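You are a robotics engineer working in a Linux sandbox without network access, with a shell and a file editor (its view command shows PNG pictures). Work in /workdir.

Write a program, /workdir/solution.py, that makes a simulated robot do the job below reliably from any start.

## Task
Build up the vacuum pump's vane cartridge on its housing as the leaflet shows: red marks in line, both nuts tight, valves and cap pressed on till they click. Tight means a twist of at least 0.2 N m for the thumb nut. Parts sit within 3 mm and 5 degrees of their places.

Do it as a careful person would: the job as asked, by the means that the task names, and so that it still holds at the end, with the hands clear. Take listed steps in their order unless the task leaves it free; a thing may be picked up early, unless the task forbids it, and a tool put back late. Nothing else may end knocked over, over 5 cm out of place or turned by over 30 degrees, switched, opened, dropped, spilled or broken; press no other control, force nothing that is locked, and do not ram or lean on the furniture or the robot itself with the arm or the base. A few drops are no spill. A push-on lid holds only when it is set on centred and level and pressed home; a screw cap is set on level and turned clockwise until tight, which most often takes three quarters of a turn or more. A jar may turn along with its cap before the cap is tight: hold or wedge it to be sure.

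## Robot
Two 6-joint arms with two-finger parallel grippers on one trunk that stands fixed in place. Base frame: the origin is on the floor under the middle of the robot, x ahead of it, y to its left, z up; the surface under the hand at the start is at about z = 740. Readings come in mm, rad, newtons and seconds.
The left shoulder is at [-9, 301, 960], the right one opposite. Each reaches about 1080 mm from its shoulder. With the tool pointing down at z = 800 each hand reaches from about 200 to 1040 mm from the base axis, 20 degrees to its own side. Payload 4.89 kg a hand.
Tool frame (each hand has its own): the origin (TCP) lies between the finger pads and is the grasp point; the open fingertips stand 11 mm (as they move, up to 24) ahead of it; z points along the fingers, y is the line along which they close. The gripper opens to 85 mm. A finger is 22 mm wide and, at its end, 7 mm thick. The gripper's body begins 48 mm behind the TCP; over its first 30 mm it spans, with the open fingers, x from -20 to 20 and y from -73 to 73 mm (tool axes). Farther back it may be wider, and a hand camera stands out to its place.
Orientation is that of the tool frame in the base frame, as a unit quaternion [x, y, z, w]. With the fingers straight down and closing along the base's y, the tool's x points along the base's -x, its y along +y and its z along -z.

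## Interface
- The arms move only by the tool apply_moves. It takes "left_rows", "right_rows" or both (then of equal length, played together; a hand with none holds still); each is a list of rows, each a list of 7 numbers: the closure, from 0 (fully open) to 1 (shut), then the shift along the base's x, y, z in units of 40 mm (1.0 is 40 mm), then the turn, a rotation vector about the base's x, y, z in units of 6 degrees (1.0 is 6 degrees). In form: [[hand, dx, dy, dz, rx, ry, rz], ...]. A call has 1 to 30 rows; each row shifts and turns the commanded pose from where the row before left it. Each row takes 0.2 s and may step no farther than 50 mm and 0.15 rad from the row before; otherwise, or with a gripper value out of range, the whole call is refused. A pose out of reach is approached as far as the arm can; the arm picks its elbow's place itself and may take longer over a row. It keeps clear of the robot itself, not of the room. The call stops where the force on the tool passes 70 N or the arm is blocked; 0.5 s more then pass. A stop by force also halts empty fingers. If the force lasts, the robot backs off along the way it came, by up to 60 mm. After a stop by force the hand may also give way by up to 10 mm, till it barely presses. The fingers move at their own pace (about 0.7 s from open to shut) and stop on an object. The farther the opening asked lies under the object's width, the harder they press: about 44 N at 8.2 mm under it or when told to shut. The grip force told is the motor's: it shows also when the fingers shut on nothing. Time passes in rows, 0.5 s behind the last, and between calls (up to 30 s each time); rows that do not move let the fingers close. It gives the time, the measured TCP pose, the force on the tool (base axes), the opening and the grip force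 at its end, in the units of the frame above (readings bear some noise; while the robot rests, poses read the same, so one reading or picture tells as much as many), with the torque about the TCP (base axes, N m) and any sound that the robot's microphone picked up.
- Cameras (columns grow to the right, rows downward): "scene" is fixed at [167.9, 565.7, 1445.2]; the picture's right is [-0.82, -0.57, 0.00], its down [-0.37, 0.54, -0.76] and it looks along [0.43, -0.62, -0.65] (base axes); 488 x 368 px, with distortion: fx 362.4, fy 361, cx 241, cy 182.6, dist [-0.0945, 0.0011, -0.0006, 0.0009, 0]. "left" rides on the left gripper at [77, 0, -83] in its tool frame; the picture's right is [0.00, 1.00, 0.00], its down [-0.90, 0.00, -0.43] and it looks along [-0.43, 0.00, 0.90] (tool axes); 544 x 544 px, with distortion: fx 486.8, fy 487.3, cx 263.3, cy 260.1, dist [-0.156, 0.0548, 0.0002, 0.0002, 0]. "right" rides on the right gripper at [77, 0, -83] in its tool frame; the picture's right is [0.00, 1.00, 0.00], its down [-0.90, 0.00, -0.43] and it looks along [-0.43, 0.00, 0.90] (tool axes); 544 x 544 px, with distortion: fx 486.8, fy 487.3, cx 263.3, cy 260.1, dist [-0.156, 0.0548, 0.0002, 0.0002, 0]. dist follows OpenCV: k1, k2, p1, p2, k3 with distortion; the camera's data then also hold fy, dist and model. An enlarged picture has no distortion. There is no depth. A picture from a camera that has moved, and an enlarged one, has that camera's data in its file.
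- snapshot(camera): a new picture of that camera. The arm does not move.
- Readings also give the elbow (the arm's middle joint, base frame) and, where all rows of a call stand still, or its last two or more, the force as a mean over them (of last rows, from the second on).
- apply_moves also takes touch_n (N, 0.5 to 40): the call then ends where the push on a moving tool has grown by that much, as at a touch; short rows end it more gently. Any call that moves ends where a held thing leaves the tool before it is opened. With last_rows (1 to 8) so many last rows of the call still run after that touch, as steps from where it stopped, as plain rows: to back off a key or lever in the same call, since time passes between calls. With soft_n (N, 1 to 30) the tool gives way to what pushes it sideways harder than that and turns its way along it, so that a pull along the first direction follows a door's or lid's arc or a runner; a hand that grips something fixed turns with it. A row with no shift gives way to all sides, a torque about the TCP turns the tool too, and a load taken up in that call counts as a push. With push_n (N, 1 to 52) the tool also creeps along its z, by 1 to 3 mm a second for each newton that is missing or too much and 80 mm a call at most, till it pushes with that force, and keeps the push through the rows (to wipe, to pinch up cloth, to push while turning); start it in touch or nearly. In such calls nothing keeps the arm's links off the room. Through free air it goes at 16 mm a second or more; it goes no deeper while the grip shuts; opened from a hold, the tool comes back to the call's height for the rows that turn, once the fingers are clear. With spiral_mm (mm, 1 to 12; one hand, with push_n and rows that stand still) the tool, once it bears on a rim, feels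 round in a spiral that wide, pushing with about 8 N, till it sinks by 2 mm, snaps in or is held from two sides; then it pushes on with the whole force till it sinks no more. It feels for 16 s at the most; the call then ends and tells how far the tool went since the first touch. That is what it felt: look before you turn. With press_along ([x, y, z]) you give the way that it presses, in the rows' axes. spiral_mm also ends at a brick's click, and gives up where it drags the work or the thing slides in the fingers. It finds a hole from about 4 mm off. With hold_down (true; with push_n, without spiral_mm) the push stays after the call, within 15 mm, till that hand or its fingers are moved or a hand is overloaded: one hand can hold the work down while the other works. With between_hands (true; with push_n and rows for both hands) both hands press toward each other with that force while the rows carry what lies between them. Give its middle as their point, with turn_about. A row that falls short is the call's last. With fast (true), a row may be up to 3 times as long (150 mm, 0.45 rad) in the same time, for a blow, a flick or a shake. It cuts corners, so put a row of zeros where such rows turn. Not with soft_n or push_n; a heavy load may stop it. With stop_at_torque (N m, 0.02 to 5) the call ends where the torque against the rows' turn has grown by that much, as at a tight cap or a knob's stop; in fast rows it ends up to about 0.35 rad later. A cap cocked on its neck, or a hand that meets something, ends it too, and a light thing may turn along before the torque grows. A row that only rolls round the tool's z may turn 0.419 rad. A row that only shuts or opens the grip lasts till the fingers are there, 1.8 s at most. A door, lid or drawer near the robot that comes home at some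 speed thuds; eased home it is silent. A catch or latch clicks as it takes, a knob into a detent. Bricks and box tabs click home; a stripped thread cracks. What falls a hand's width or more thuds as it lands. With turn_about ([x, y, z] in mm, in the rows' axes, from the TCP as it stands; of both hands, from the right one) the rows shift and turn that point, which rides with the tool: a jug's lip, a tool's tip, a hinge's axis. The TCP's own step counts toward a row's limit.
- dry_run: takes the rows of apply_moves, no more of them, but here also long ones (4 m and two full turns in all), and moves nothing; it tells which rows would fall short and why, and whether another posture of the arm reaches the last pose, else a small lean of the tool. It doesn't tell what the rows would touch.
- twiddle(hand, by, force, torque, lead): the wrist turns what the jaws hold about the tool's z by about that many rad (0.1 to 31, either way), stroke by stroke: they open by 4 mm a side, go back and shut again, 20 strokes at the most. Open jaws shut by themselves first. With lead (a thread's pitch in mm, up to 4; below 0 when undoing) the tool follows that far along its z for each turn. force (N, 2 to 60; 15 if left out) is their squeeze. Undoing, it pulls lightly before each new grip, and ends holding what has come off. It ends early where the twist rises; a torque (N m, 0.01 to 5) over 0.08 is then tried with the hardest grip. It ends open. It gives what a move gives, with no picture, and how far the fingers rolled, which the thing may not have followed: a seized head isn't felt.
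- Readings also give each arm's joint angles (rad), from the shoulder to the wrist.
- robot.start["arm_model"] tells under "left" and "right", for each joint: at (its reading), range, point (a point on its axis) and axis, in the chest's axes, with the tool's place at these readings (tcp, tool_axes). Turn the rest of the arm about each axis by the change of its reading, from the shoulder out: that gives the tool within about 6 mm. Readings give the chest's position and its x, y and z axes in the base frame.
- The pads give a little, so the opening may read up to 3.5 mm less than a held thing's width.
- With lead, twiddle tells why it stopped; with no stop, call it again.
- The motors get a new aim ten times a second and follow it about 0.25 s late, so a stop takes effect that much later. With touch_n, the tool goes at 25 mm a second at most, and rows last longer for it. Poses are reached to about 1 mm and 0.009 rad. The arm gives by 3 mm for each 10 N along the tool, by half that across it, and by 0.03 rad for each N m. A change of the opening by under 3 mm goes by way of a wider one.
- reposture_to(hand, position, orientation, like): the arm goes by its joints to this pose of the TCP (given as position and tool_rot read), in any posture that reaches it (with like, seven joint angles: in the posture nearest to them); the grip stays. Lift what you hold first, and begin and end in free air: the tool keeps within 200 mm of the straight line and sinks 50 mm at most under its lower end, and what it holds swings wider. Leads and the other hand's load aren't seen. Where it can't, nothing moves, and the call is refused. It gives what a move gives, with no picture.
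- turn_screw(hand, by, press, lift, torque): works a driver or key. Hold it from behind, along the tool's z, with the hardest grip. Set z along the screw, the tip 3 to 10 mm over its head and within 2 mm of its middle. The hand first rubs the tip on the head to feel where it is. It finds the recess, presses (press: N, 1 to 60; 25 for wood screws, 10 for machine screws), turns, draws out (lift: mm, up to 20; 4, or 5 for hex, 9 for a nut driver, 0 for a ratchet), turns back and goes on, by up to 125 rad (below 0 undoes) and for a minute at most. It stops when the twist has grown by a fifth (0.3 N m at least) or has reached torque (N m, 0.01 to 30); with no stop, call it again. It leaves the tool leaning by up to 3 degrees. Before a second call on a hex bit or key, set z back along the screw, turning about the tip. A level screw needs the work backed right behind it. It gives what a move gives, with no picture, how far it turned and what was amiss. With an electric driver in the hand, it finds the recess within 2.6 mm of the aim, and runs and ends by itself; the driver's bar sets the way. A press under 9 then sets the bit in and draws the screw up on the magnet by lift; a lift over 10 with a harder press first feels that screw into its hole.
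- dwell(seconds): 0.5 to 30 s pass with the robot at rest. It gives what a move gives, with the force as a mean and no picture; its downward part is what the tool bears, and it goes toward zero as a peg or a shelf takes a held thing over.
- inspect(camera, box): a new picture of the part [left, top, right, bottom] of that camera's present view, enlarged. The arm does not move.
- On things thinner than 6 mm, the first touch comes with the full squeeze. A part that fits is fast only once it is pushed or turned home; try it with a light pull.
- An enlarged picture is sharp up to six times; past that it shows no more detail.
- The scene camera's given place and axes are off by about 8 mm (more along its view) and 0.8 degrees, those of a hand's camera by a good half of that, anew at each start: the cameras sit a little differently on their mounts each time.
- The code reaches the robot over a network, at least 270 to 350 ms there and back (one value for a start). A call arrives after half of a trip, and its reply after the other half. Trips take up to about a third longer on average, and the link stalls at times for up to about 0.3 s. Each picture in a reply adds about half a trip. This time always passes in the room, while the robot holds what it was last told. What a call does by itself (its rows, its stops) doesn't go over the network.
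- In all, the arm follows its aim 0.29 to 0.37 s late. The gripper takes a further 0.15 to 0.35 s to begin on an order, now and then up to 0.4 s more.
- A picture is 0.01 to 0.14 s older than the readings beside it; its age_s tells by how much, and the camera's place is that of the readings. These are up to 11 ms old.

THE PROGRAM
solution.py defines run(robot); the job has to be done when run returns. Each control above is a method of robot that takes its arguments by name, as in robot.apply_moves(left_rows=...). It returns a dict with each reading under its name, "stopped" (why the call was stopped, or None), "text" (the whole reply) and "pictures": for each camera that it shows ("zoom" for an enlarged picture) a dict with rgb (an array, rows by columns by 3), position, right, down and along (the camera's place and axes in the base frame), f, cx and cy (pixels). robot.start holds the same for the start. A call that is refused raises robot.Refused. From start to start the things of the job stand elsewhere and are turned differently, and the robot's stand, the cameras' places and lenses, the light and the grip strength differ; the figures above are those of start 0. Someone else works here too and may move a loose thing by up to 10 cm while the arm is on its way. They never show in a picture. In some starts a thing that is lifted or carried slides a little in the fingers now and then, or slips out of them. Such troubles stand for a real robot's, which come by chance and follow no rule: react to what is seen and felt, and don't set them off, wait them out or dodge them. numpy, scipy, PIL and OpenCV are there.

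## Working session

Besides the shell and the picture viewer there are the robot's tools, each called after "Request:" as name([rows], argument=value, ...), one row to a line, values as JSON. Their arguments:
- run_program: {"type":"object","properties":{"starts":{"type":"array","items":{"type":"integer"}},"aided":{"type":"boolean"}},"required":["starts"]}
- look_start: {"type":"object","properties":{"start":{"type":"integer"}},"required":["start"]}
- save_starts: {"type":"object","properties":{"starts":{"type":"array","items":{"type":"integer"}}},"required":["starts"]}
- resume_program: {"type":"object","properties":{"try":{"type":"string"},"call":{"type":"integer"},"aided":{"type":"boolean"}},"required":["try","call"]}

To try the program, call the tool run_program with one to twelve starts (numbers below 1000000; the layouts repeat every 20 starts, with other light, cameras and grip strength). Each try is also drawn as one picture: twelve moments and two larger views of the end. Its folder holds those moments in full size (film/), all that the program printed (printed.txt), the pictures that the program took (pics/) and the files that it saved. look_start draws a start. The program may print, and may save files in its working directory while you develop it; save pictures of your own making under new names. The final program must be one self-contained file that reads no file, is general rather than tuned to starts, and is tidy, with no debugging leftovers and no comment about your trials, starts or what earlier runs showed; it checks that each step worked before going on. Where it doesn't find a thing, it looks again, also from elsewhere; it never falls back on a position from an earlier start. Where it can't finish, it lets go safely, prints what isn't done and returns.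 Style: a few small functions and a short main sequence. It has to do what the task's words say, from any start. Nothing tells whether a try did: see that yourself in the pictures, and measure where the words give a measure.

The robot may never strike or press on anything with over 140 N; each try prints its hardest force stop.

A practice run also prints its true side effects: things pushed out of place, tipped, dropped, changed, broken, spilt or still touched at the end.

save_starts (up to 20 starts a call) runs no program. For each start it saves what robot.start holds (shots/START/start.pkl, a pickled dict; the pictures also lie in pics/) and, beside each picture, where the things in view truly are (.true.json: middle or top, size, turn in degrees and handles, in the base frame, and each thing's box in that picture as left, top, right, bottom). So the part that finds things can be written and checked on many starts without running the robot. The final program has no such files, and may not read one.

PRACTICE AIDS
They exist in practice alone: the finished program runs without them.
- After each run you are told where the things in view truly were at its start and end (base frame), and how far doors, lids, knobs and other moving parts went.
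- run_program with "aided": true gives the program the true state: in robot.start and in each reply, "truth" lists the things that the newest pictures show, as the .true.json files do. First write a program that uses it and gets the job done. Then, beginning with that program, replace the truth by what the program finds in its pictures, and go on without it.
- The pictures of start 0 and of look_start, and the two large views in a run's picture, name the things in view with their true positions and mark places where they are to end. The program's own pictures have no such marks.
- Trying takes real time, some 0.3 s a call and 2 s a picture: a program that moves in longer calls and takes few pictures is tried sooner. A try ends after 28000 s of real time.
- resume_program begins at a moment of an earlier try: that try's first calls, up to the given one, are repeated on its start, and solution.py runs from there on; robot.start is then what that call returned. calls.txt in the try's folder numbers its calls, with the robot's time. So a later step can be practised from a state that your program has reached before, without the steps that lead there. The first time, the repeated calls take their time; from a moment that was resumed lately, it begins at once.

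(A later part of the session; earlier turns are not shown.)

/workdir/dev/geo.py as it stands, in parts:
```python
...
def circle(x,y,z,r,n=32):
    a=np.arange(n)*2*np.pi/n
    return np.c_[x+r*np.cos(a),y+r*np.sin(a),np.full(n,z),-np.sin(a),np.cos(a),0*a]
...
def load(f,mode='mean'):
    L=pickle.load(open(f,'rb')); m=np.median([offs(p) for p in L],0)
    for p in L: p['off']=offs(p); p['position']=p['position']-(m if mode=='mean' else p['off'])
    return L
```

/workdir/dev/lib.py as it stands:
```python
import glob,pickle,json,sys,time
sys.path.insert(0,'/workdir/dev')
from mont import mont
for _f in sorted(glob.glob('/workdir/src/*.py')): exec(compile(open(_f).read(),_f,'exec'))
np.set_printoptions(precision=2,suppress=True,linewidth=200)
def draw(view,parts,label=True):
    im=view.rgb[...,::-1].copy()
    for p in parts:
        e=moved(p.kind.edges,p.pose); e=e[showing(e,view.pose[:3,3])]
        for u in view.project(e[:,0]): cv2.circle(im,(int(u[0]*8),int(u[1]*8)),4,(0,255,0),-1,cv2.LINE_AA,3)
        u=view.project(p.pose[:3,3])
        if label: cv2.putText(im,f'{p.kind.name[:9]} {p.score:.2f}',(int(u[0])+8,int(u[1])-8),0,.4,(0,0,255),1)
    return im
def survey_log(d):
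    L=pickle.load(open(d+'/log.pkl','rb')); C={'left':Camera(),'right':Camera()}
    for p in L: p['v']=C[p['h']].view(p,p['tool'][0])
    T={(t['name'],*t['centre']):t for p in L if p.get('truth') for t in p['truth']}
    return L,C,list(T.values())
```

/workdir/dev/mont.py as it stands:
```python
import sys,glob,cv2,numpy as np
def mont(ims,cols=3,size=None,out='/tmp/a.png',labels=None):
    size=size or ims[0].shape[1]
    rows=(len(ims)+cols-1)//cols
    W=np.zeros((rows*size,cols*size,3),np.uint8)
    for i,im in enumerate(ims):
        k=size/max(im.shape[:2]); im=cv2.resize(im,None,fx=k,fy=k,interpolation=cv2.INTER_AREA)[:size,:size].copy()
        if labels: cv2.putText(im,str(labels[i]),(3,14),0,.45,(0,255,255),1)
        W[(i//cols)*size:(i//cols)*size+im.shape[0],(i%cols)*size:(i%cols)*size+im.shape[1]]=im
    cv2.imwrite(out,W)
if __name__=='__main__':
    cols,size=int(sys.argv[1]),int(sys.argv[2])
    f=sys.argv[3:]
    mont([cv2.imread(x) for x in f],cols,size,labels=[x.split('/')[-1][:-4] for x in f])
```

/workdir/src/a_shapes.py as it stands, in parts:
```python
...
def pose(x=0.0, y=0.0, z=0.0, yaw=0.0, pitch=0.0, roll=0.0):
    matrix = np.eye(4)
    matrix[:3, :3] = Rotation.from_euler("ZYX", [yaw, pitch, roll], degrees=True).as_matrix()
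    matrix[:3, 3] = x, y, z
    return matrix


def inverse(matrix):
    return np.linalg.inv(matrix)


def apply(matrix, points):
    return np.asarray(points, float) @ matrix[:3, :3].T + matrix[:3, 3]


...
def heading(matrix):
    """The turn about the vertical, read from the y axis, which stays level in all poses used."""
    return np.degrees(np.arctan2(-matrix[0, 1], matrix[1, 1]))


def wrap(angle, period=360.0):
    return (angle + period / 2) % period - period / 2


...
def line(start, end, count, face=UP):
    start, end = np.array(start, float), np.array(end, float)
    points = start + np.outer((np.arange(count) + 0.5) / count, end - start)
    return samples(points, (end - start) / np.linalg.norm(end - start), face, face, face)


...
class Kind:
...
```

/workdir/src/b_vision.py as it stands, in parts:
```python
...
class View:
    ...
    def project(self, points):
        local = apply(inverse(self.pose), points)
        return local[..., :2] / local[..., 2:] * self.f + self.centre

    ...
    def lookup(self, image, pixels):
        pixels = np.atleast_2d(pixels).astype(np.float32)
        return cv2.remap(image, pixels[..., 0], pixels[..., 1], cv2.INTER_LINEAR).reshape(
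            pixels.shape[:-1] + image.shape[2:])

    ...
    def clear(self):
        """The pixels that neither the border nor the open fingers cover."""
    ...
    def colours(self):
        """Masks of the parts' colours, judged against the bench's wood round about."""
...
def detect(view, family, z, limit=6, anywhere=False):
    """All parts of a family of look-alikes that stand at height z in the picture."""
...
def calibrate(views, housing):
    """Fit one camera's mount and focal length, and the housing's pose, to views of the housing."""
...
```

```bash
cd /workdir; cat > dev/prep.py <<'E'
exec(open('/workdir/dev/lib.py').read())
out={}
for d in sorted(glob.glob('runs/00[78]_*')):
    L,C,T=survey_log(d)
    dd=[t['centre'] for t in T if t['name']=='dowel pin']
    H=pose(dd[0][0]-48,max(x[1] for x in dd)+164,780,-90)
    out[d]={'H':H}
    for hand in ('right','left'):
        h=calibrate([p['v'] for p in L if p['tag']=='calib' and p['h']==hand],H)
        out[d][hand]=(C[hand].error,C[hand].scale,h.pose,h.score)
    print(d,out[d]['left'][3],out[d]['right'][3])
pickle.dump(out,open('dev/cal.pkl','wb'))
E
python3 dev/prep.py | awk '{printf "%s %.2f %.2f; ",substr($1,10),$2,$3}'
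cat >> dev/lib.py <<'E'
def calibrated_log(d):
    L,C,T=survey_log(d); c=pickle.load(open('/workdir/dev/cal.pkl','rb'))[d]
    for h in C: C[h].error,C[h].scale=c[h][:2]
    return [p['v'] for p in L if p['tag']=='survey'],T,c['H']
E
cat > dev/t_det.py <<'E'
exec(open('/workdir/dev/lib.py').read())
import multiprocessing as mp
FAM=[[SEAL],[TALL_ROTOR,SHORT_ROTOR],[SHORT_STATOR,TALL_STATOR,MIDDLE_PLATE,COVER],[SHORT_VANE],[COLLAR],[NUT],[CAP],[VALVE]]
def one(d):
    V,T,H=calibrated_log(d)
    t=time.time(); F=[]
    for i,v in enumerate(V):
        for fam in FAM:
            for p in detect(v,fam,740): p.i=i; F.append(p)
    t=time.time()-t
    s=f'{d[9:]} t={t:.0f} '
    used=set()
    for tr in T:
        if tr['name'] not in [k.name for f in FAM for k in f]: continue
        m=[p for p in F if np.linalg.norm(p.pose[:2,3]-tr['centre'][:2])<4]
        used|=set(m)
        if not m: s+=f"MISS {tr['name']}{tr['centre'][:2]}; "; continue
        b=max(m,key=lambda p:p.score)
        if b.kind.name!=tr['name']: s+=f"WRONG {tr['name']} as {b.kind.name} {b.score:.2f}; "
        elif b.kind.period and abs(wrap(heading(b.pose)-tr['yaw'],b.kind.period))>6: s+=f"YAW {tr['name']} {wrap(heading(b.pose)-tr['yaw'],b.kind.period):.0f}; "
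        elif b.score<0.55: s+=f"low {tr['name']} {b.score:.2f}; "
    s+='\n     FP: '+'; '.join(f"{p.kind.name} {p.score:.2f} v{p.i} {apply(inverse(H),p.pose[:3,3])[:2].round().astype(int)}" for p in F if p not in used)
    return s
with mp.Pool(2) as P:
    for s in P.map(one,sorted(glob.glob('runs/00[78]_*'))): print(s)
E
time python3 dev/t_det.py
```

```text
start1 0.71 0.66; start2 0.68 0.65; start3 0.67 0.62; start4 0.70 0.62; start10 0.67 0.65; start11 0.67 0.63; start12 0.66 0.66; start13 0.71 0.64; start14 0.69 0.66; start15 0.70 0.67; start16 0.68 0.72; start5 0.71 0.70; start6 0.70 0.65; start7 0.70 0.66; start8 0.70 0.66; start9 0.65 0.68; start1 t=42 MISS tall stator[625.0, 95.0]; MISS short stator[600.0, 207.0]; MISS short vane[711.0, -121.0]; 
     FP: short vane 0.74 v0 [-258  -25]; short vane 0.69 v0 [-261  -32]; short vane 0.59 v0 [-135  108]; short vane 0.48 v0 [-212 -226]; exhaust valve 0.53 v0 [-464 -158]; exhaust valve 0.46 v0 [-443 -137]; short vane 0.70 v1 [ 336 -274]; thumb nut 0.81 v1 [ 324 -266]; tall stator 0.44 v2 [126 154]; short vane 0.83 v2 [278  44]; short vane 0.81 v2 [278  56]; short vane 0.80 v2 [277   4]; exhaust valve 0.82 v2 [100 -25]; short vane 0.56 v3 [-49 -43]; short vane 0.49 v3 [-39 -44]; exhaust valve 0.81 v3 [-67 -78]; exhaust valve 0.79 v3 [101 -27]; short vane 0.76 v4 [-51  85]; spacer collar 0.57 v4 [74 83]; bearing cap 0.89 v4 [ -66 -150]; exhaust valve 0.82 v4 [103 -28]; exhaust valve 0.78 v4 [-64 -79]; short vane 0.78 v5 [-258  -29]; short vane 0.74 v5 [-322  -12]
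start2 t=42 MISS tall stator[454.0, 95.0]; MISS short stator[740.0, 84.0]; MISS thumb nut[426.0, -22.0]; 
     FP: short vane 0.60 v0 [-161 -240]; exhaust valve 0.52 v0 [-464 -159]; shaft seal 0.61 v1 [270 -86]; short vane 0.74 v1 [275  48]; thumb nut 0.73 v1 [340 -41]; bearing cap 0.80 v1 [ 262 -209]; exhaust valve 0.87 v1 [ 184 -131]; middle plate 0.43 v2 [103 135]; short vane 0.81 v2 [278   4]; short vane 0.73 v2 [277  55]; short vane 0.72 v2 [277  43]; short vane 0.54 v2 [189 116]; thumb nut 0.80 v2 [342 -41]; exhaust valve 0.91 v2 [251 196]; short stator 0.44 v3 [110 135]; short vane 0.68 v4 [-96  25]; short vane 0.64 v4 [-96  12]; spacer collar 0.57 v4 [54 37]; spacer collar 0.50 v4 [-59 -37]; spacer collar 0.46 v4 [ 56 -31]; bearing cap 0.82 v4 [ 263 -208]; short vane 0.68 v5 [-327  130]; short vane 0.60 v5 [-299  130]; short vane 0.58 v5 [-193   11]; short vane 0.50 v5 [-193   39]
start3 t=43 MISS tall stator[606.0, 116.0]; MISS short stator[684.0, 261.0]; low short vane 0.54; 
     FP: short vane 0.61 v0 [-309 -173]; exhaust valve 0.52 v0 [-464 -158]; exhaust valve 0.50 v0 [-443 -137]; exhaust valve 0.48 v0 [-473 -147]; short vane 0.65 v1 [ 250 -168]; short vane 0.62 v1 [ 250 -177]; short vane 0.58 v1 [ 250 -188]; exhaust valve 0.85 v1 [ 146 -341]; short vane 0.75 v2 [277   4]; short vane 0.74 v2 [277  48]; short vane 0.62 v3 [-62 -50]; short vane 0.58 v3 [ -90 -104]; short vane 0.46 v3 [-33 -44]; thumb nut 0.78 v3 [132 -80]; bearing cap 0.77 v3 [-75 -54]; short vane 0.69 v4 [ -54 -292]; short vane 0.55 v4 [ -48 -306]; thumb nut 0.60 v4 [131 -82]; bearing cap 0.84 v4 [-75 -55]; exhaust valve 0.90 v4 [ 146 -341]; short vane 0.53 v5 [-446  -21]
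start4 t=45 MISS tall stator[972.0, 263.0]; MISS short stator[578.0, 74.0]; 
     FP: short vane 0.59 v0 [-140 -287]; short vane 0.59 v0 [-128 -286]; short vane 0.49 v0 [-197 -471]; short vane 0.47 v0 [-207 -471]; exhaust valve 0.48 v0 [-447 -137]; exhaust valve 0.45 v0 [-444 -147]; short vane 0.67 v1 [ 305 -325]; short vane 0.67 v1 [ 321 -302]; short vane 0.65 v1 [ 313 -314]; short vane 0.74 v2 [277   5]; short vane 0.69 v2 [276  41]; short vane 0.49 v2 [191 -42]; bearing cap 0.76 v2 [ 108 -138]; short vane 0.67 v3 [ 63 -36]; spacer collar 0.52 v3 [-58 -40]; spacer collar 0.49 v3 [ 59 -39]; bearing cap 0.85 v3 [ 110 -137]; exhaust valve 0.96 v3 [  13 -125]; short vane 0.59 v4 [-144 -290]; bearing cap 0.93 v4 [ 108 -137]; exhaust valve 0.92 v4 [  11 -125]; short vane 0.71 v5 [-220  -54]; short vane 0.65 v5 [-437  -37]; short vane 0.57 v5 [-135 -101]; short vane 0.44 v5 [-151  -84]; exhaust valve 0.46 v5 [-444 -133]
start10 t=42 low shaft seal 0.54; MISS tall stator[850.0, 227.0]; MISS short stator[515.0, 78.0]; low short vane 0.54; MISS spacer collar[662.0, -71.0]; 
     FP: short vane 0.76 v0 [-360  -34]; short vane 0.55 v0 [-123 -242]; short vane 0.50 v0 [-186 -184]; short vane 0.47 v0 [-181 -176]; exhaust valve 0.51 v0 [-465 -159]; exhaust valve 0.48 v0 [-444 -137]; bearing cap 0.88 v1 [234 -83]; short vane 0.84 v2 [277   9]; short vane 0.81 v2 [277  45]; short vane 0.78 v2 [277  56]; exhaust valve 0.57 v2 [164 -32]; short vane 0.50 v3 [-32 -44]; exhaust valve 0.81 v3 [163 -32]; short vane 0.47 v4 [ 26 -55]; short vane 0.44 v4 [ 234 -196]; spacer collar 0.54 v4 [ 58 -36]; spacer collar 0.52 v4 [ 13 -59]; exhaust valve 0.75 v4 [163 -33]; short vane 0.71 v5 [-167  -10]; short vane 0.65 v5 [-358  -31]
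start11 t=45 low shaft seal 0.54; MISS tall stator[479.0, -192.0]; MISS short stator[539.0, 70.0]; 
     FP: exhaust valve 0.54 v0 [-441 -145]; short vane 0.66 v1 [ 109 -265]; short vane 0.62 v1 [  64 -269]; short vane 0.59 v1 [  89 -267]; thumb nut 0.80 v1 [ 267 -217]; bearing cap 0.94 v1 [268 -82]; exhaust valve 0.82 v1 [175 -83]; tall stator 0.45 v2 [135 157]; short vane 0.78 v2 [213 139]; short vane 0.53 v2 [278  44]; bearing cap 0.81 v2 [266 -81]; short vane 0.68 v3 [-44  88]; short vane 0.67 v3 [-50  81]; short vane 0.54 v3 [ 49 -44]; exhaust valve 0.85 v3 [174 -84]; short vane 0.70 v4 [-152 -152]; short vane 0.61 v4 [  79 -214]; spacer collar 0.70 v4 [-55  37]; short rotor 0.43 v5 [-160  148]; short vane 0.59 v5 [-145   -4]; short vane 0.50 v5 [-146  -21]; short vane 0.47 v5 [-154  -14]
start12 t=41 MISS tall stator[690.0, -124.0]; low short vane 0.48; 
     FP: short vane 0.53 v0 [-434 -476]; short vane 0.44 v0 [-204 -471]; short vane 0.44 v0 [-194 -471]; exhaust valve 0.47 v0 [-449 -136]; exhaust valve 0.44 v0 [-445 -146]; short vane 0.42 v1 [ 164 -472]; spacer collar 0.53 v1 [ 214 -199]; spacer collar 0.50 v1 [ 139 -212]; short vane 0.76 v2 [277   5]; spacer collar 0.46 v2 [179 143]; spacer collar 0.46 v3 [ 57 -38]; bearing cap 0.76 v3 [ -39 -159]; short vane 0.43 v4 [ -24 -474]; bearing cap 0.89 v4 [ -40 -160]; exhaust valve 0.46 v5 [-444 -133]; exhaust valve 0.43 v5 [-451 -127]; exhaust valve 0.43 v5 [-453 -156]
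start13 t=44 MISS tall stator[503.0, -17.0]; MISS short stator[653.0, 126.0]; 
     FP: short vane 0.80 v0 [-311 -169]; short vane 0.56 v0 [-325 -174]; short vane 0.47 v0 [-236  -73]; exhaust valve 0.51 v0 [-463 -158]; exhaust valve 0.43 v0 [-446 -132]; short vane 0.70 v1 [281  38]; short vane 0.52 v1 [ 203 -150]; short vane 0.48 v1 [ 203 -163]; bearing cap 0.96 v1 [354  80]; exhaust valve 0.88 v1 [394 -15]; exhaust valve 0.48 v1 [  78 -183]; short vane 0.78 v2 [278   9]; short vane 0.76 v2 [278  44]; short vane 0.71 v2 [278  56]; bearing cap 0.92 v2 [351  80]; exhaust valve 0.91 v2 [390 -15]; short vane 0.50 v3 [-49 -43]; short vane 0.43 v3 [-36 -44]; spacer collar 0.45 v3 [-70 -15]; short vane 0.57 v4 [-70 -16]; short vane 0.54 v4 [ -14 -194]; short vane 0.53 v4 [ -15 -180]; spacer collar 0.63 v4 [69 55]; spacer collar 0.63 v4 [-34  72]; short vane 0.64 v5 [-341  -37]
start14 t=45 MISS shaft seal[602.0, -333.0]; MISS tall stator[574.0, 27.0]; MISS short stator[722.0, -37.0]; 
     FP: short vane 0.61 v0 [-184 -193]; short vane 0.46 v0 [-195 -195]; exhaust valve 0.56 v0 [-445 -147]; exhaust valve 0.54 v0 [-468 -156]; shaft seal 0.56 v1 [ 174 -118]; short vane 0.47 v1 [145 119]; short vane 0.44 v1 [280  22]; bearing cap 0.92 v1 [144 -36]; middle plate 0.46 v2 [ 64 146]; short vane 0.55 v2 [144 114]; short vane 0.53 v2 [ 25 -44]; short vane 0.50 v2 [ 50 -44]; short vane 0.50 v2 [ 41 -44]; spacer collar 0.48 v2 [58 37]; bearing cap 0.77 v2 [142 -37]; exhaust valve 0.81 v2 [ 79 -24]; short vane 0.72 v3 [-123  -18]; short vane 0.65 v3 [-210  -43]; short vane 0.54 v3 [-190  -94]; short vane 0.51 v3 [-205  -97]; thumb nut 0.77 v3 [ 27 -93]; exhaust valve 0.87 v3 [ 80 -24]; short vane 0.75 v4 [ -54 -250]; thumb nut 0.71 v4 [ 27 -92]; short vane 0.63 v5 [-620   33]; short vane 0.60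 v5 [-231  -32]; short vane 0.56 v5 [-241  -41]
start15 t=48 MISS tall rotor[614.0, 44.0]; low short stator 0.46; 
     FP: short vane 0.62 v0 [-257  -56]; short vane 0.61 v0 [-226 -111]; short vane 0.50 v0 [-433 -476]; exhaust valve 0.50 v0 [-447 -137]; exhaust valve 0.47 v0 [-444 -147]; short vane 0.53 v1 [ 147 -471]; short vane 0.45 v1 [ 181 -474]; bearing cap 0.95 v1 [ 290 -118]; short vane 0.77 v2 [276  49]; short vane 0.70 v2 [277   6]; bearing cap 0.73 v2 [ 290 -118]; short vane 0.54 v3 [-71  46]; spacer collar 0.48 v3 [ 57 -39]; exhaust valve 0.88 v3 [ 0 67]; short vane 0.84 v4 [ -98 -214]; short vane 0.73 v4 [-174 -293]; short vane 0.59 v4 [ 62 -30]; short vane 0.48 v4 [ 204 -475]; exhaust valve 0.54 v4 [ 79 -32]; short vane 0.60 v5 [-253  -60]; exhaust valve 0.52 v5 [-444 -132]; exhaust valve 0.43 v5 [-451 -127]
start16 t=44 MISS shaft seal[596.0, -225.0]; MISS tall stator[690.0, -123.0]; MISS short stator[660.0, 133.0]; 
     FP: short vane 0.72 v0 [-278  -49]; short vane 0.49 v0 [-436 -475]; spacer collar 0.52 v1 [ 203 -146]; thumb nut 0.76 v1 [ 255 -199]; bearing cap 0.84 v1 [ 226 -275]; short vane 0.77 v2 [278  41]; short vane 0.74 v2 [278   5]; exhaust valve 0.85 v2 [337  43]; short vane 0.61 v3 [-156 -192]; spacer collar 0.48 v3 [ 58 -39]; short vane 0.56 v4 [  20 -149]; spacer collar 0.45 v4 [ 58 -37]; bearing cap 0.92 v4 [ 226 -276]; short vane 0.69 v5 [-281  -54]; exhaust valve 0.53 v5 [-444 -131]
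start5 t=46 MISS tall stator[631.0, 125.0]; MISS short stator[440.0, -101.0]; 
     FP: short vane 0.66 v0 [ -81 -188]; short vane 0.61 v0 [-216 -100]; short vane 0.59 v0 [-217 -108]; exhaust valve 0.50 v0 [-464 -158]; exhaust valve 0.46 v0 [-442 -136]; short vane 0.62 v1 [  65 -322]; bearing cap 0.93 v1 [302 -78]; exhaust valve 0.85 v1 [ 218 -202]; short vane 0.76 v2 [277   9]; short vane 0.73 v2 [277  44]; spacer collar 0.43 v2 [56 37]; bearing cap 0.86 v2 [302 -78]; short vane 0.78 v3 [ 10 -91]; short vane 0.59 v3 [-188  -37]; short vane 0.53 v3 [-174  -38]; short vane 0.77 v4 [  13 -115]; short vane 0.68 v4 [ -57 -202]; spacer collar 0.52 v4 [-59 -36]; spacer collar 0.47 v4 [ 57 -36]; exhaust valve 0.89 v4 [ 219 -201]; short vane 0.58 v5 [-210  -46]
start6 t=48 MISS tall stator[498.0, 202.0]; MISS short stator[736.0, 308.0]; 
     FP: short vane 0.66 v0 [-247 -257]; short vane 0.59 v0 [-261 -100]; short vane 0.53 v0 [-308 -230]; exhaust valve 0.50 v0 [-464 -158]; exhaust valve 0.48 v0 [-443 -136]; shaft seal 0.63 v1 [209 -58]; short vane 0.70 v1 [277  45]; short vane 0.63 v1 [220 108]; bearing cap 0.81 v1 [ 219 -175]; short vane 0.78 v2 [277  44]; short vane 0.78 v2 [277   5]; short vane 0.73 v2 [277  56]; short vane 0.80 v3 [-42 -80]; short vane 0.56 v3 [63 28]; short vane 0.53 v3 [-49 -44]; exhaust valve 0.83 v3 [ 44 -87]; short vane 0.69 v4 [  15 -164]; bearing cap 0.94 v4 [ 221 -175]; exhaust valve 0.88 v4 [ 44 -86]; short vane 0.71 v5 [-303   90]; short vane 0.70 v5 [-342   59]; short vane 0.66 v5 [-277   97]; short vane 0.56 v5 [-341   50]
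start7 t=51 MISS tall stator[602.0, -171.0]; MISS short stator[668.0, 6.0]; MISS thumb nut[729.0, -585.0]; 
     FP: short vane 0.56 v0 [-368  -36]; thumb nut 0.50 v0 [-544 -147]; short vane 0.70 v1 [ 141 -230]; short vane 0.69 v1 [ 241 -236]; tall stator 0.43 v2 [138 157]; short vane 0.53 v2 [ 25 -44]; short vane 0.53 v2 [ 39 -44]; short vane 0.49 v2 [ 47 -44]; spacer collar 0.47 v2 [58 37]; short vane 0.68 v3 [-183  -11]; short vane 0.68 v3 [-147  -23]; short vane 0.61 v3 [-63 -19]; short vane 0.60 v3 [-63  21]; short vane 0.73 v4 [ -25 -245]; short vane 0.63 v4 [-114  -57]; short vane 0.60 v5 [-206  -15]; short vane 0.57 v5 [-654  135]
start8 t=48 MISS tall stator[516.0, 145.0]; MISS short stator[672.0, 106.0]; 
     FP: short vane 0.46 v0 [-180  -30]; short vane 0.42 v0 [-204 -246]; exhaust valve 0.49 v0 [-442 -136]; short vane 0.81 v1 [ 269 -331]; short vane 0.79 v1 [ 265 -338]; thumb nut 0.68 v1 [365  88]; exhaust valve 0.87 v1 [243 -98]; short vane 0.78 v2 [278   8]; short vane 0.74 v2 [278  44]; short vane 0.72 v2 [278  55]; thumb nut 0.71 v2 [363  89]; short vane 0.71 v3 [-3 57]; short vane 0.68 v3 [-158    6]; short vane 0.62 v3 [-140    0]; bearing cap 0.68 v3 [ -8 -65]; short vane 0.62 v4 [-199 -162]; short vane 0.54 v4 [  75 -129]; bearing cap 0.83 v4 [ -7 -64]; short vane 0.73 v5 [-293  184]; short vane 0.61 v5 [-296  177]; short vane 0.45 v5 [-186  -12]
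start9 t=49 MISS tall stator[599.0, -75.0]; MISS short stator[813.0, 294.0]; 
     FP: short vane 0.58 v0 [-397   98]; short vane 0.58 v0 [-251 -194]; exhaust valve 0.50 v0 [-443 -137]; short vane 0.69 v1 [276  49]; short vane 0.66 v1 [276  38]; tall stator 0.44 v2 [155 151]; short vane 0.79 v2 [277   4]; short vane 0.76 v2 [277  44]; short vane 0.72 v2 [277  56]; bearing cap 0.83 v2 [111  82]; short vane 0.61 v3 [-49 -44]; short vane 0.58 v3 [-16 -91]; bearing cap 0.89 v3 [112  82]; exhaust valve 0.85 v3 [105 -91]; shaft seal 0.66 v4 [125 -55]; short vane 0.73 v4 [-56  92]; bearing cap 0.93 v4 [111  82]; exhaust valve 0.85 v4 [104 -90]; short rotor 0.43 v5 [-137  148]; short vane 0.60 v5 [-336  112]; short vane 0.57 v5 [-309   68]
real	6m4.741s
user	11m18.325s
sys	0m16.894s
```

```bash
cd /workdir; cat > /tmp/t.py <<'E'
exec(open('/workdir/dev/lib.py').read())
ims=[]
for d in ['runs/007_start1','runs/008_start9','runs/008_start10']:
  L,C,T=survey_log(d)
  V=[p['v'] for p in L if p['tag']=='calib']
  for v in (V[0],V[1],V[2],V[3]):
    ims.append(np.uint8(255*(v.rgb[...,::-1]/255.)**0.5))
mont(ims,4,400)
E
python3 /tmp/t.py
```

```text
(no output)
```

View /tmp/a.png

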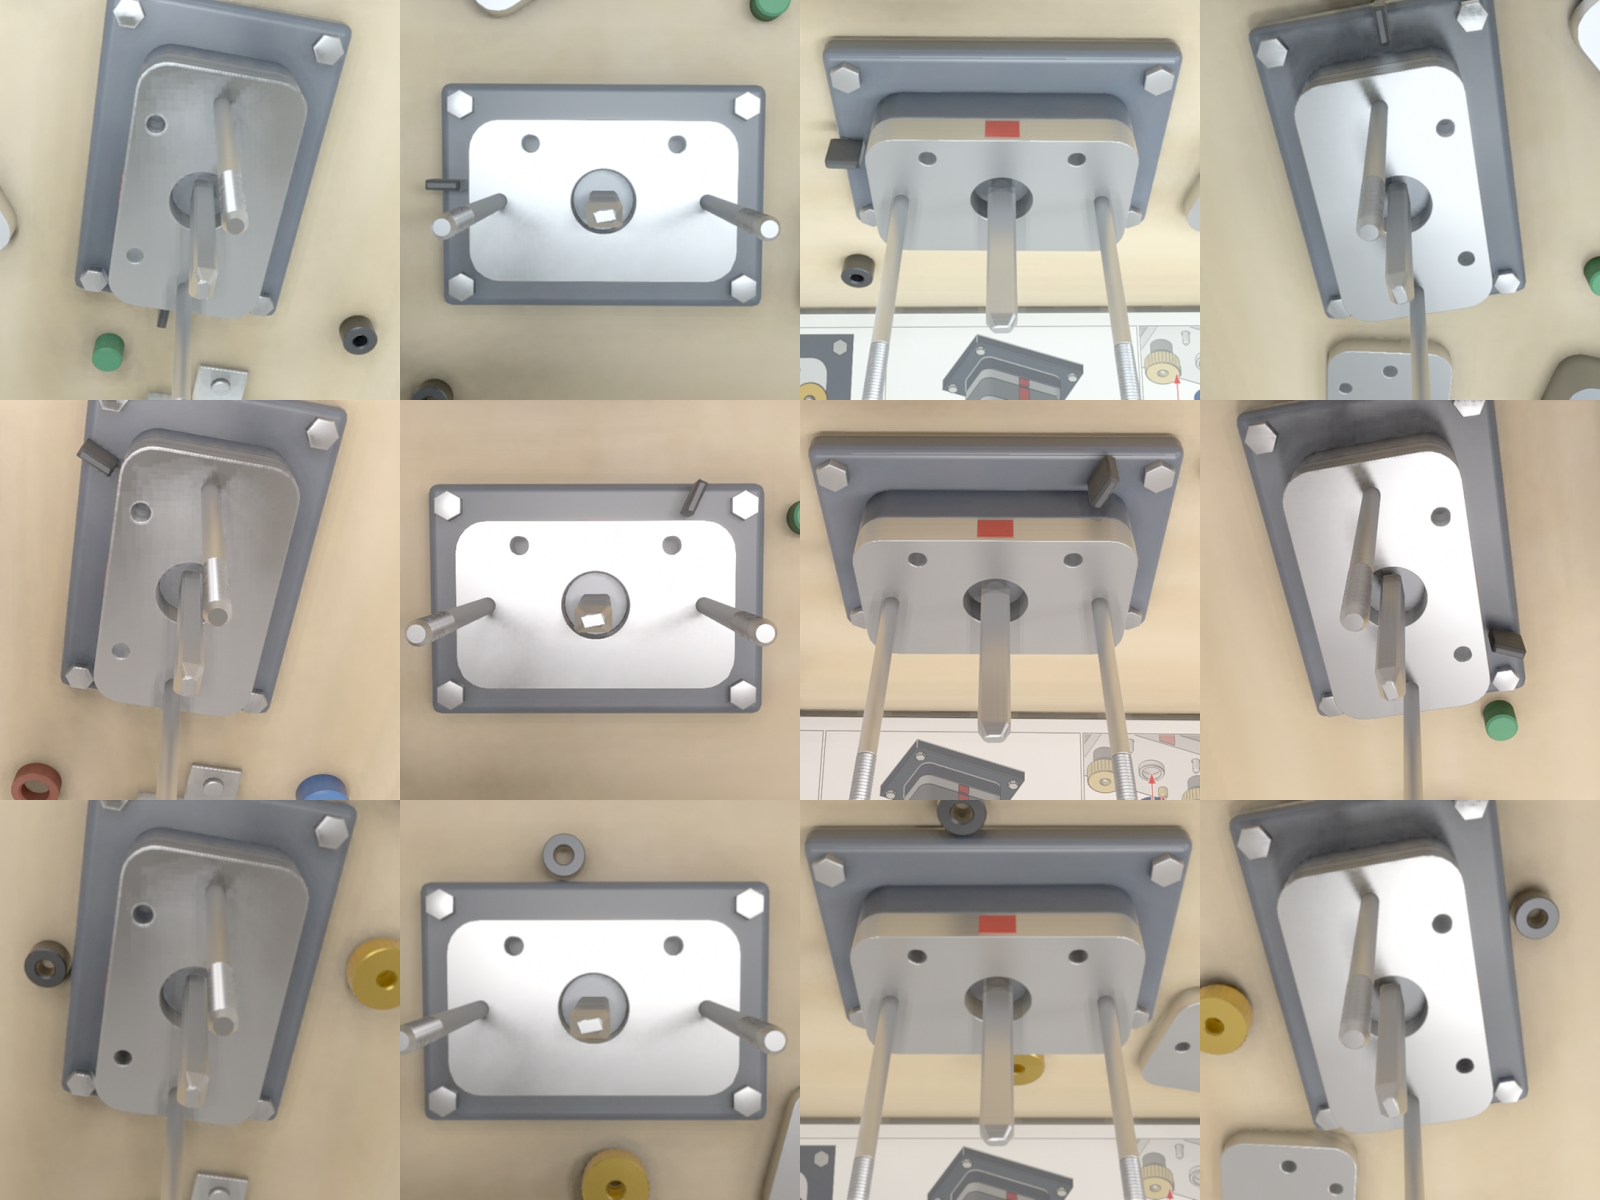

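```bash
cd /workdir; cat > /tmp/t.py <<'E'
exec(open('/workdir/dev/lib.py').read())
# leaflet geometry: draw top-down rectified pictures
ims=[]
for d in ['runs/008_start13','runs/007_start4','runs/008_start12']:
  V,T,H=calibrated_log(d)
  for v in (V[2],V[3],V[5]):
    im=v.rgb[...,::-1].copy()
    for X in range(-400,600,100):
      for Y in range(0,400,100):
        u=v.project(apply(H,[X,Y,-40])); 
        if abs(u).max()<600: cv2.circle(im,tuple(u.astype(int)),2,(0,0,255),-1); cv2.putText(im,f'{X},{Y}',tuple(u.astype(int)),0,.35,(0,0,255))
    ims.append(im)
mont(ims,3,544)
E
python3 /tmp/t.py
```

```text
(no output)
```

View /tmp/a.png

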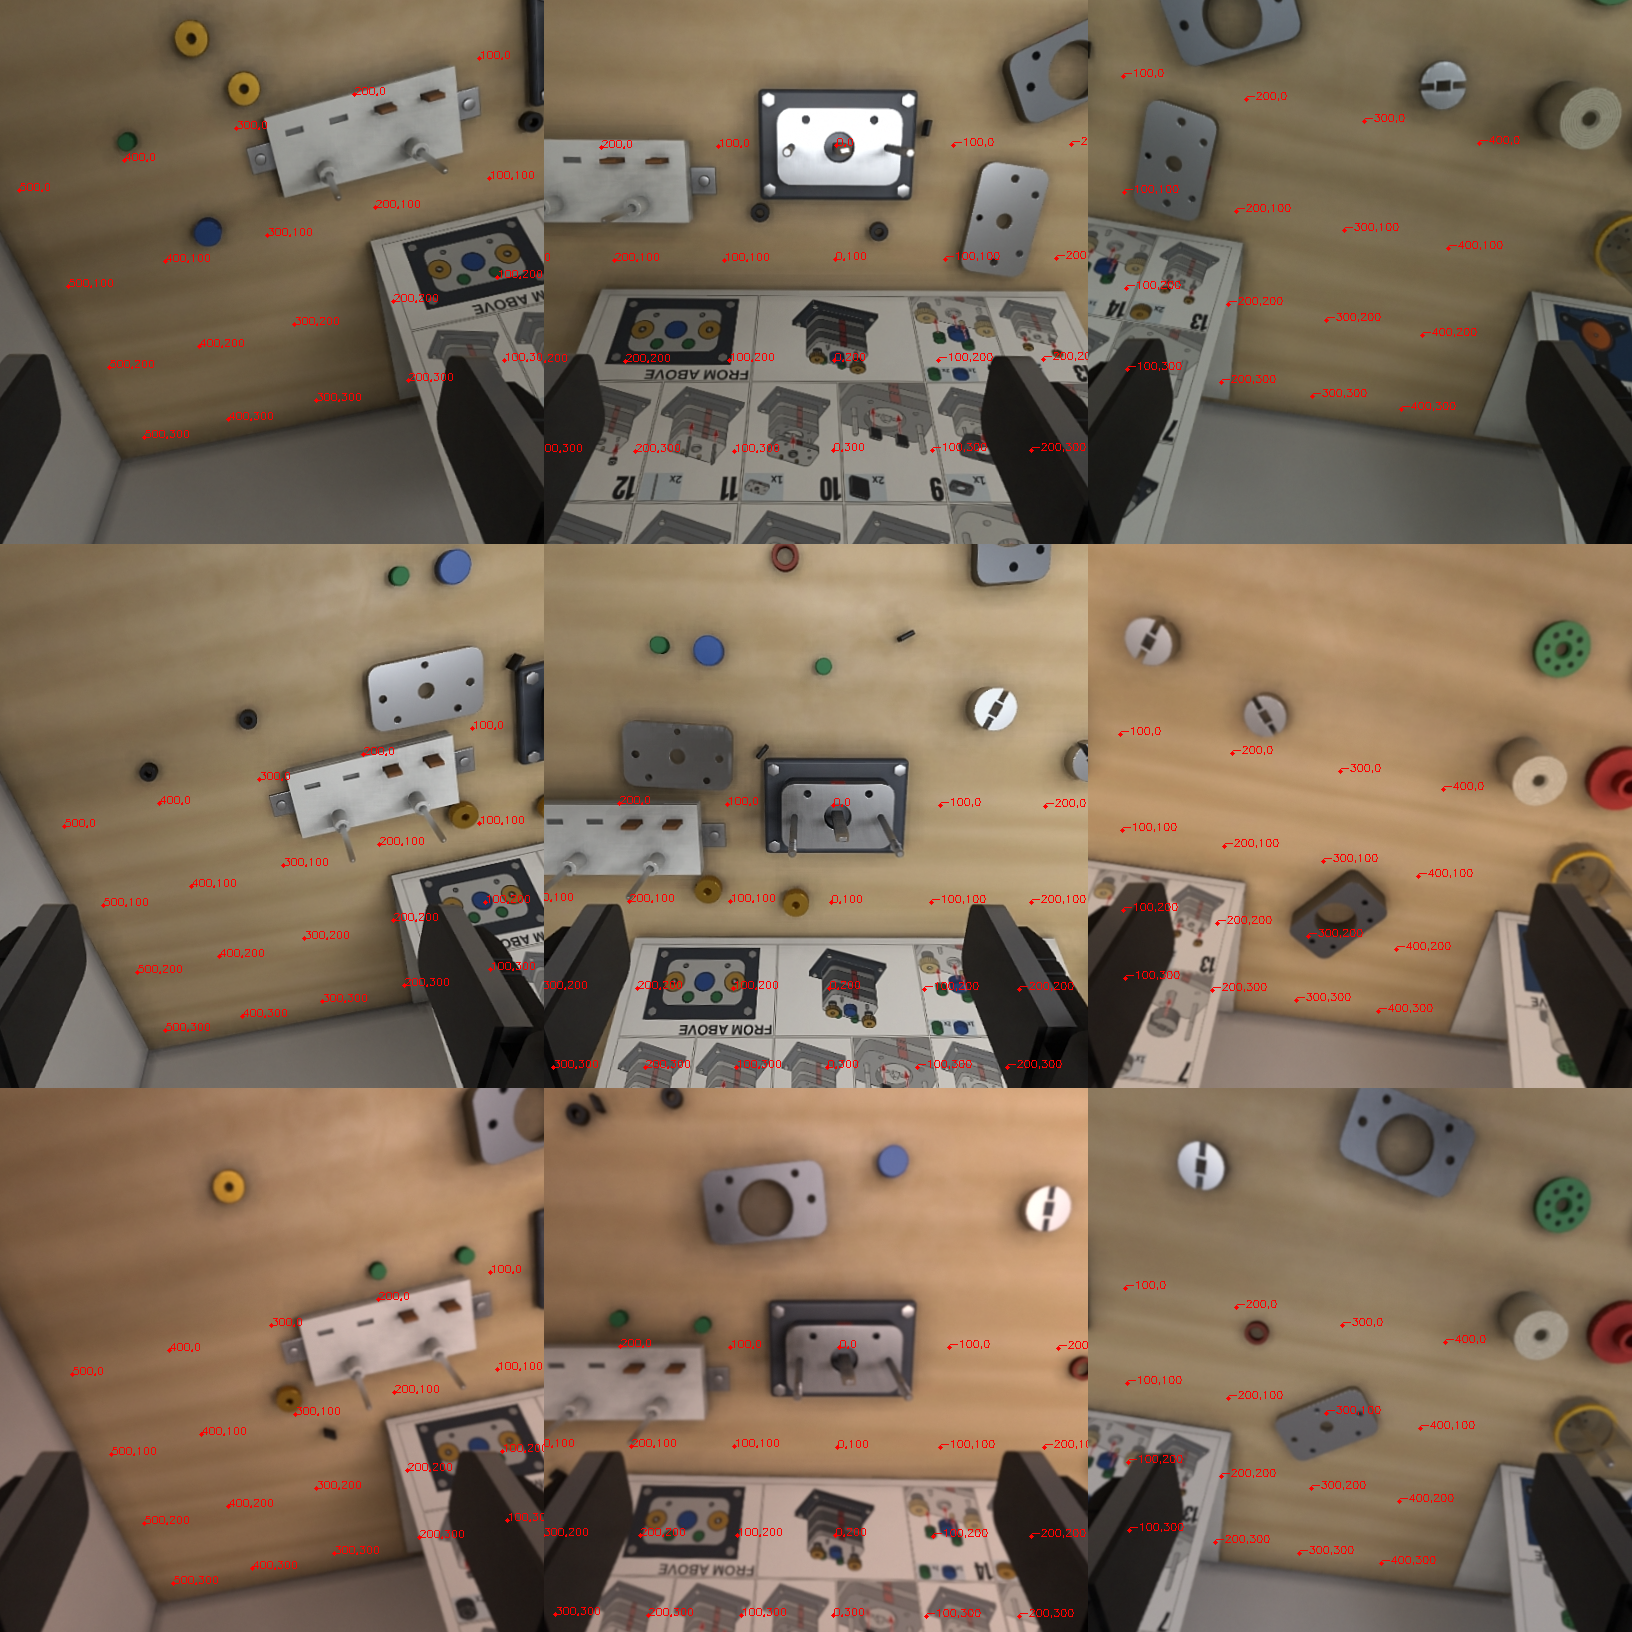

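```bash
cd /workdir; cat > /tmp/t.py <<'E'
exec(open('/workdir/dev/lib.py').read())
def K(w): return Kind('l','steel',(w,100,0.5,0),360,np.vstack([line((-w,0,0),(w,0,0),60),line((-w,0,0),(-w,150,0),25),line((w,0,0),(w,150,0),25)]))
for d in sorted(glob.glob('runs/00[78]_*')):
  V,T,H=calibrated_log(d)
  best=None
  for w in (205,207,209):
    g=H@pose(0,127,-38,roll=54)
    f=fit(V[2:],K(w),g,(10,10,3,5,0,3),6,H)
    if best is None or f.score>best[1].score: best=(w,f)
  w,f=best; r=inverse(H)@f.pose
  print(d[9:],w,r[:3,3],Rotation.from_matrix(r[:3,:3]).as_euler('ZYX',degrees=True),round(f.score,2))
E
python3 /tmp/t.py; python3 - <<'E'
import sys; sys.path.insert(0,'/workdir/dev')
from mont import mont
import cv2
mont([cv2.imread(f'/workdir/shots/{i}/pics/000_scene.png')[:260,40:400] for i in range(20)],5,320,labels=list(range(20)))
E
```

```text
start1 205 [ -1.89 128.22 -42.9 ] [ 0.55  0.   59.64] 0.38
start2 207 [ -3.75 124.54 -40.4 ] [-0.65 -0.02 51.96] 0.13
start3 207 [  0.27 133.49 -36.06] [-0.45 -0.03 60.67] 0.2
start4 205 [ -1.71 133.58 -36.14] [-0.07 -0.   52.09] 0.22
start10 209 [ -0.17 125.5  -30.34] [-0.11 -0.   52.67] 0.27
start11 205 [ -2.41 126.77 -35.46] [-0.15  0.01 58.86] 0.39
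start12 209 [  3.79 135.17 -43.05] [-0.92  0.04 56.13] 0.31
start13 209 [  1.43 129.65 -42.5 ] [-0.5   0.02 57.31] 0.32
start14 207 [ -3.33 130.28 -46.53] [ 0.76  0.03 53.6 ] 0.12
start15 207 [ -1.48 126.6  -45.43] [-0.97 -0.02 54.42] 0.22
start16 209 [ -0.39 118.43 -35.11] [ 1.01 -0.05 48.37] 0.17
start5 207 [  0.4  124.53 -39.58] [ 0.53 -0.02 58.76] 0.19
start6 209 [ -2.88 128.02 -44.12] [-1.21  0.05 59.84] 0.21
start7 207 [ -3.24 127.19 -35.44] [-0.1   0.01 58.2 ] 0.37
start8 209 [  1.19 126.56 -33.43] [-0.16  0.   56.62] 0.29
start9 209 [ -3.24 122.83 -34.01] [-0.6   0.04 60.2 ] 0.4
```

View /tmp/a.png

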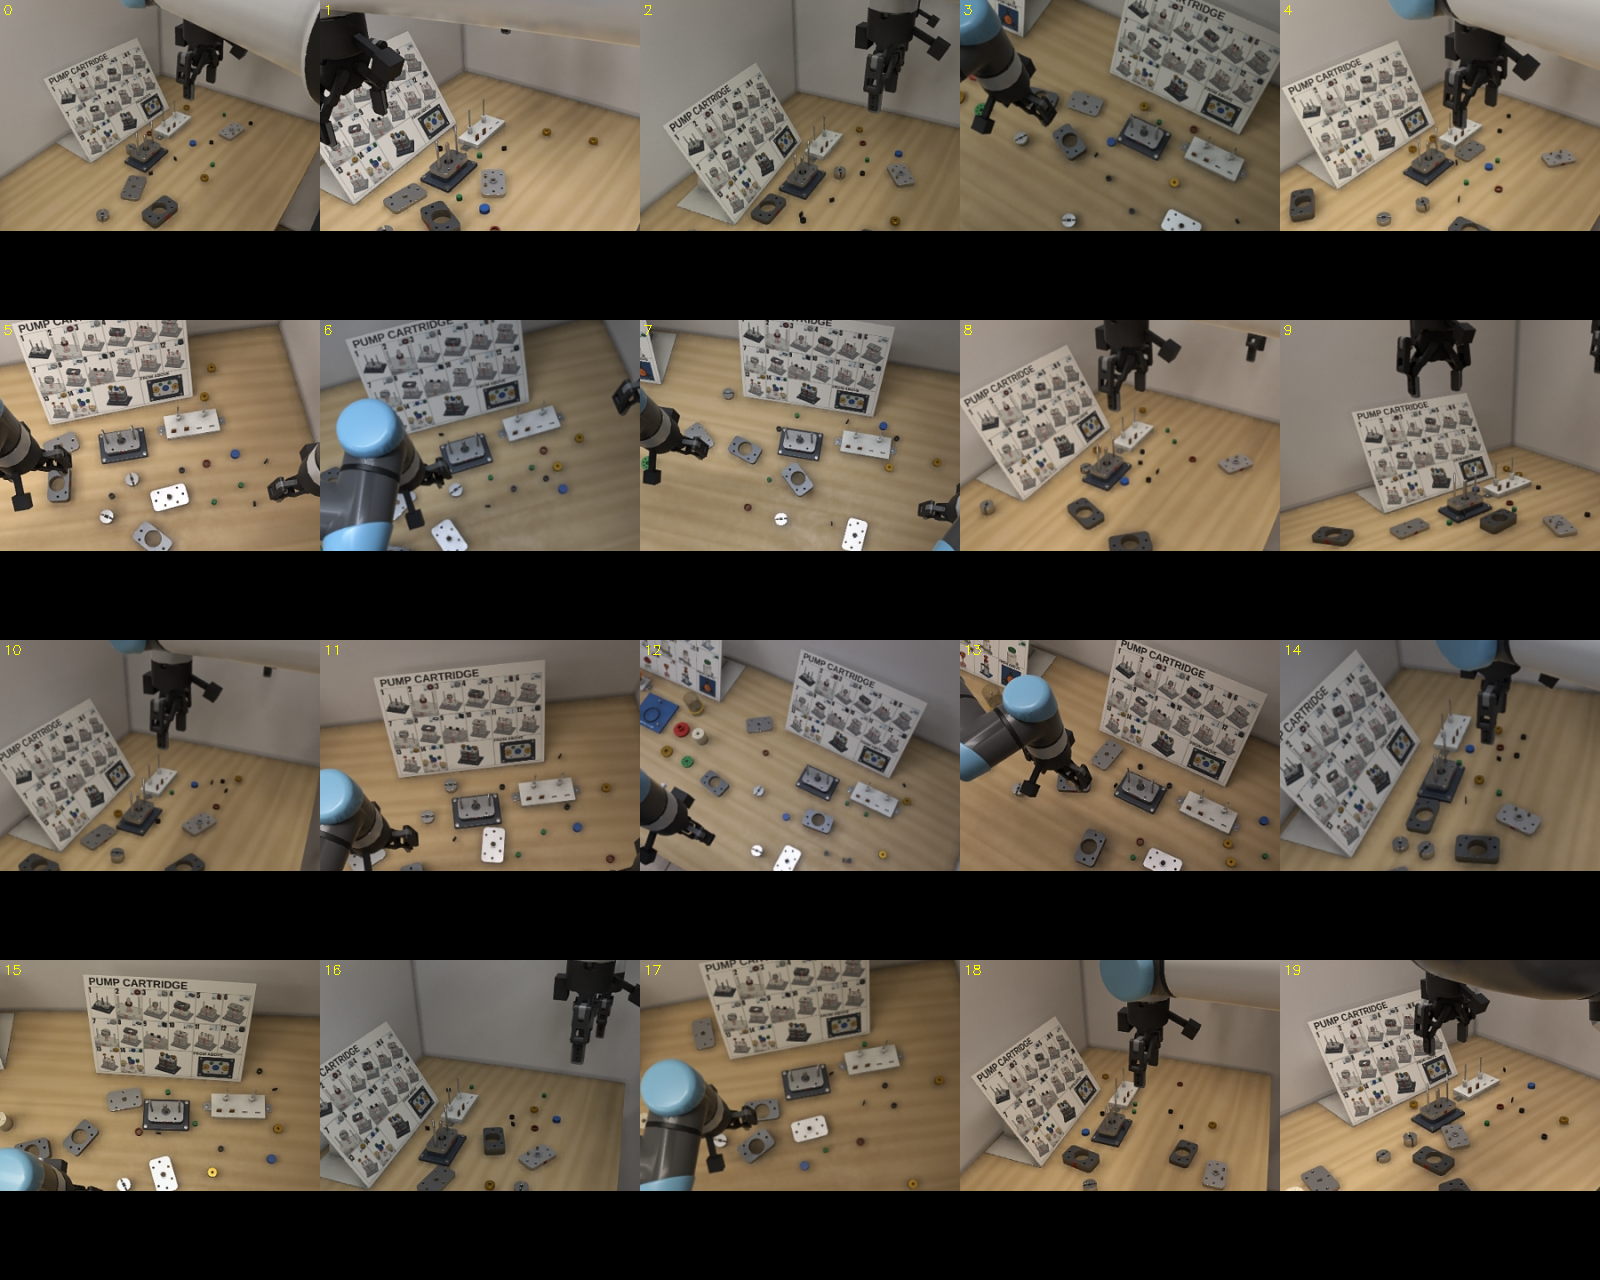

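```bash
cd /workdir; cat > /tmp/t.py <<'E'
exec(open('/workdir/dev/lib.py').read())
ims=[]
xs,ys=np.meshgrid(np.arange(1200,200,-2.),np.arange(500,-750,-2.),indexing='ij')
G=np.dstack([xs,ys,0*xs+740])
for d in sorted(glob.glob('runs/00[78]_*'))[:12]:
  V,T,H=calibrated_log(d)
  wood=np.zeros(xs.shape); seen=np.zeros(xs.shape)
  for v in V:
    u=v.project(G); front=apply(inverse(v.pose),G)[...,2]>50
    wood+=v.lookup(v.colours['wood'].astype(np.float32),u)*front; seen+=v.lookup(v.clear.astype(np.float32),u)*front
  ims.append(np.uint8(np.dstack([(seen>.5)*90,(wood>.5)*200,(wood>1.5)*200])))
mont(ims,4,400,labels=[d[9:] for d in sorted(glob.glob('runs/00[78]_*'))])
E
python3 /tmp/t.py
```

```text
(no output)
```

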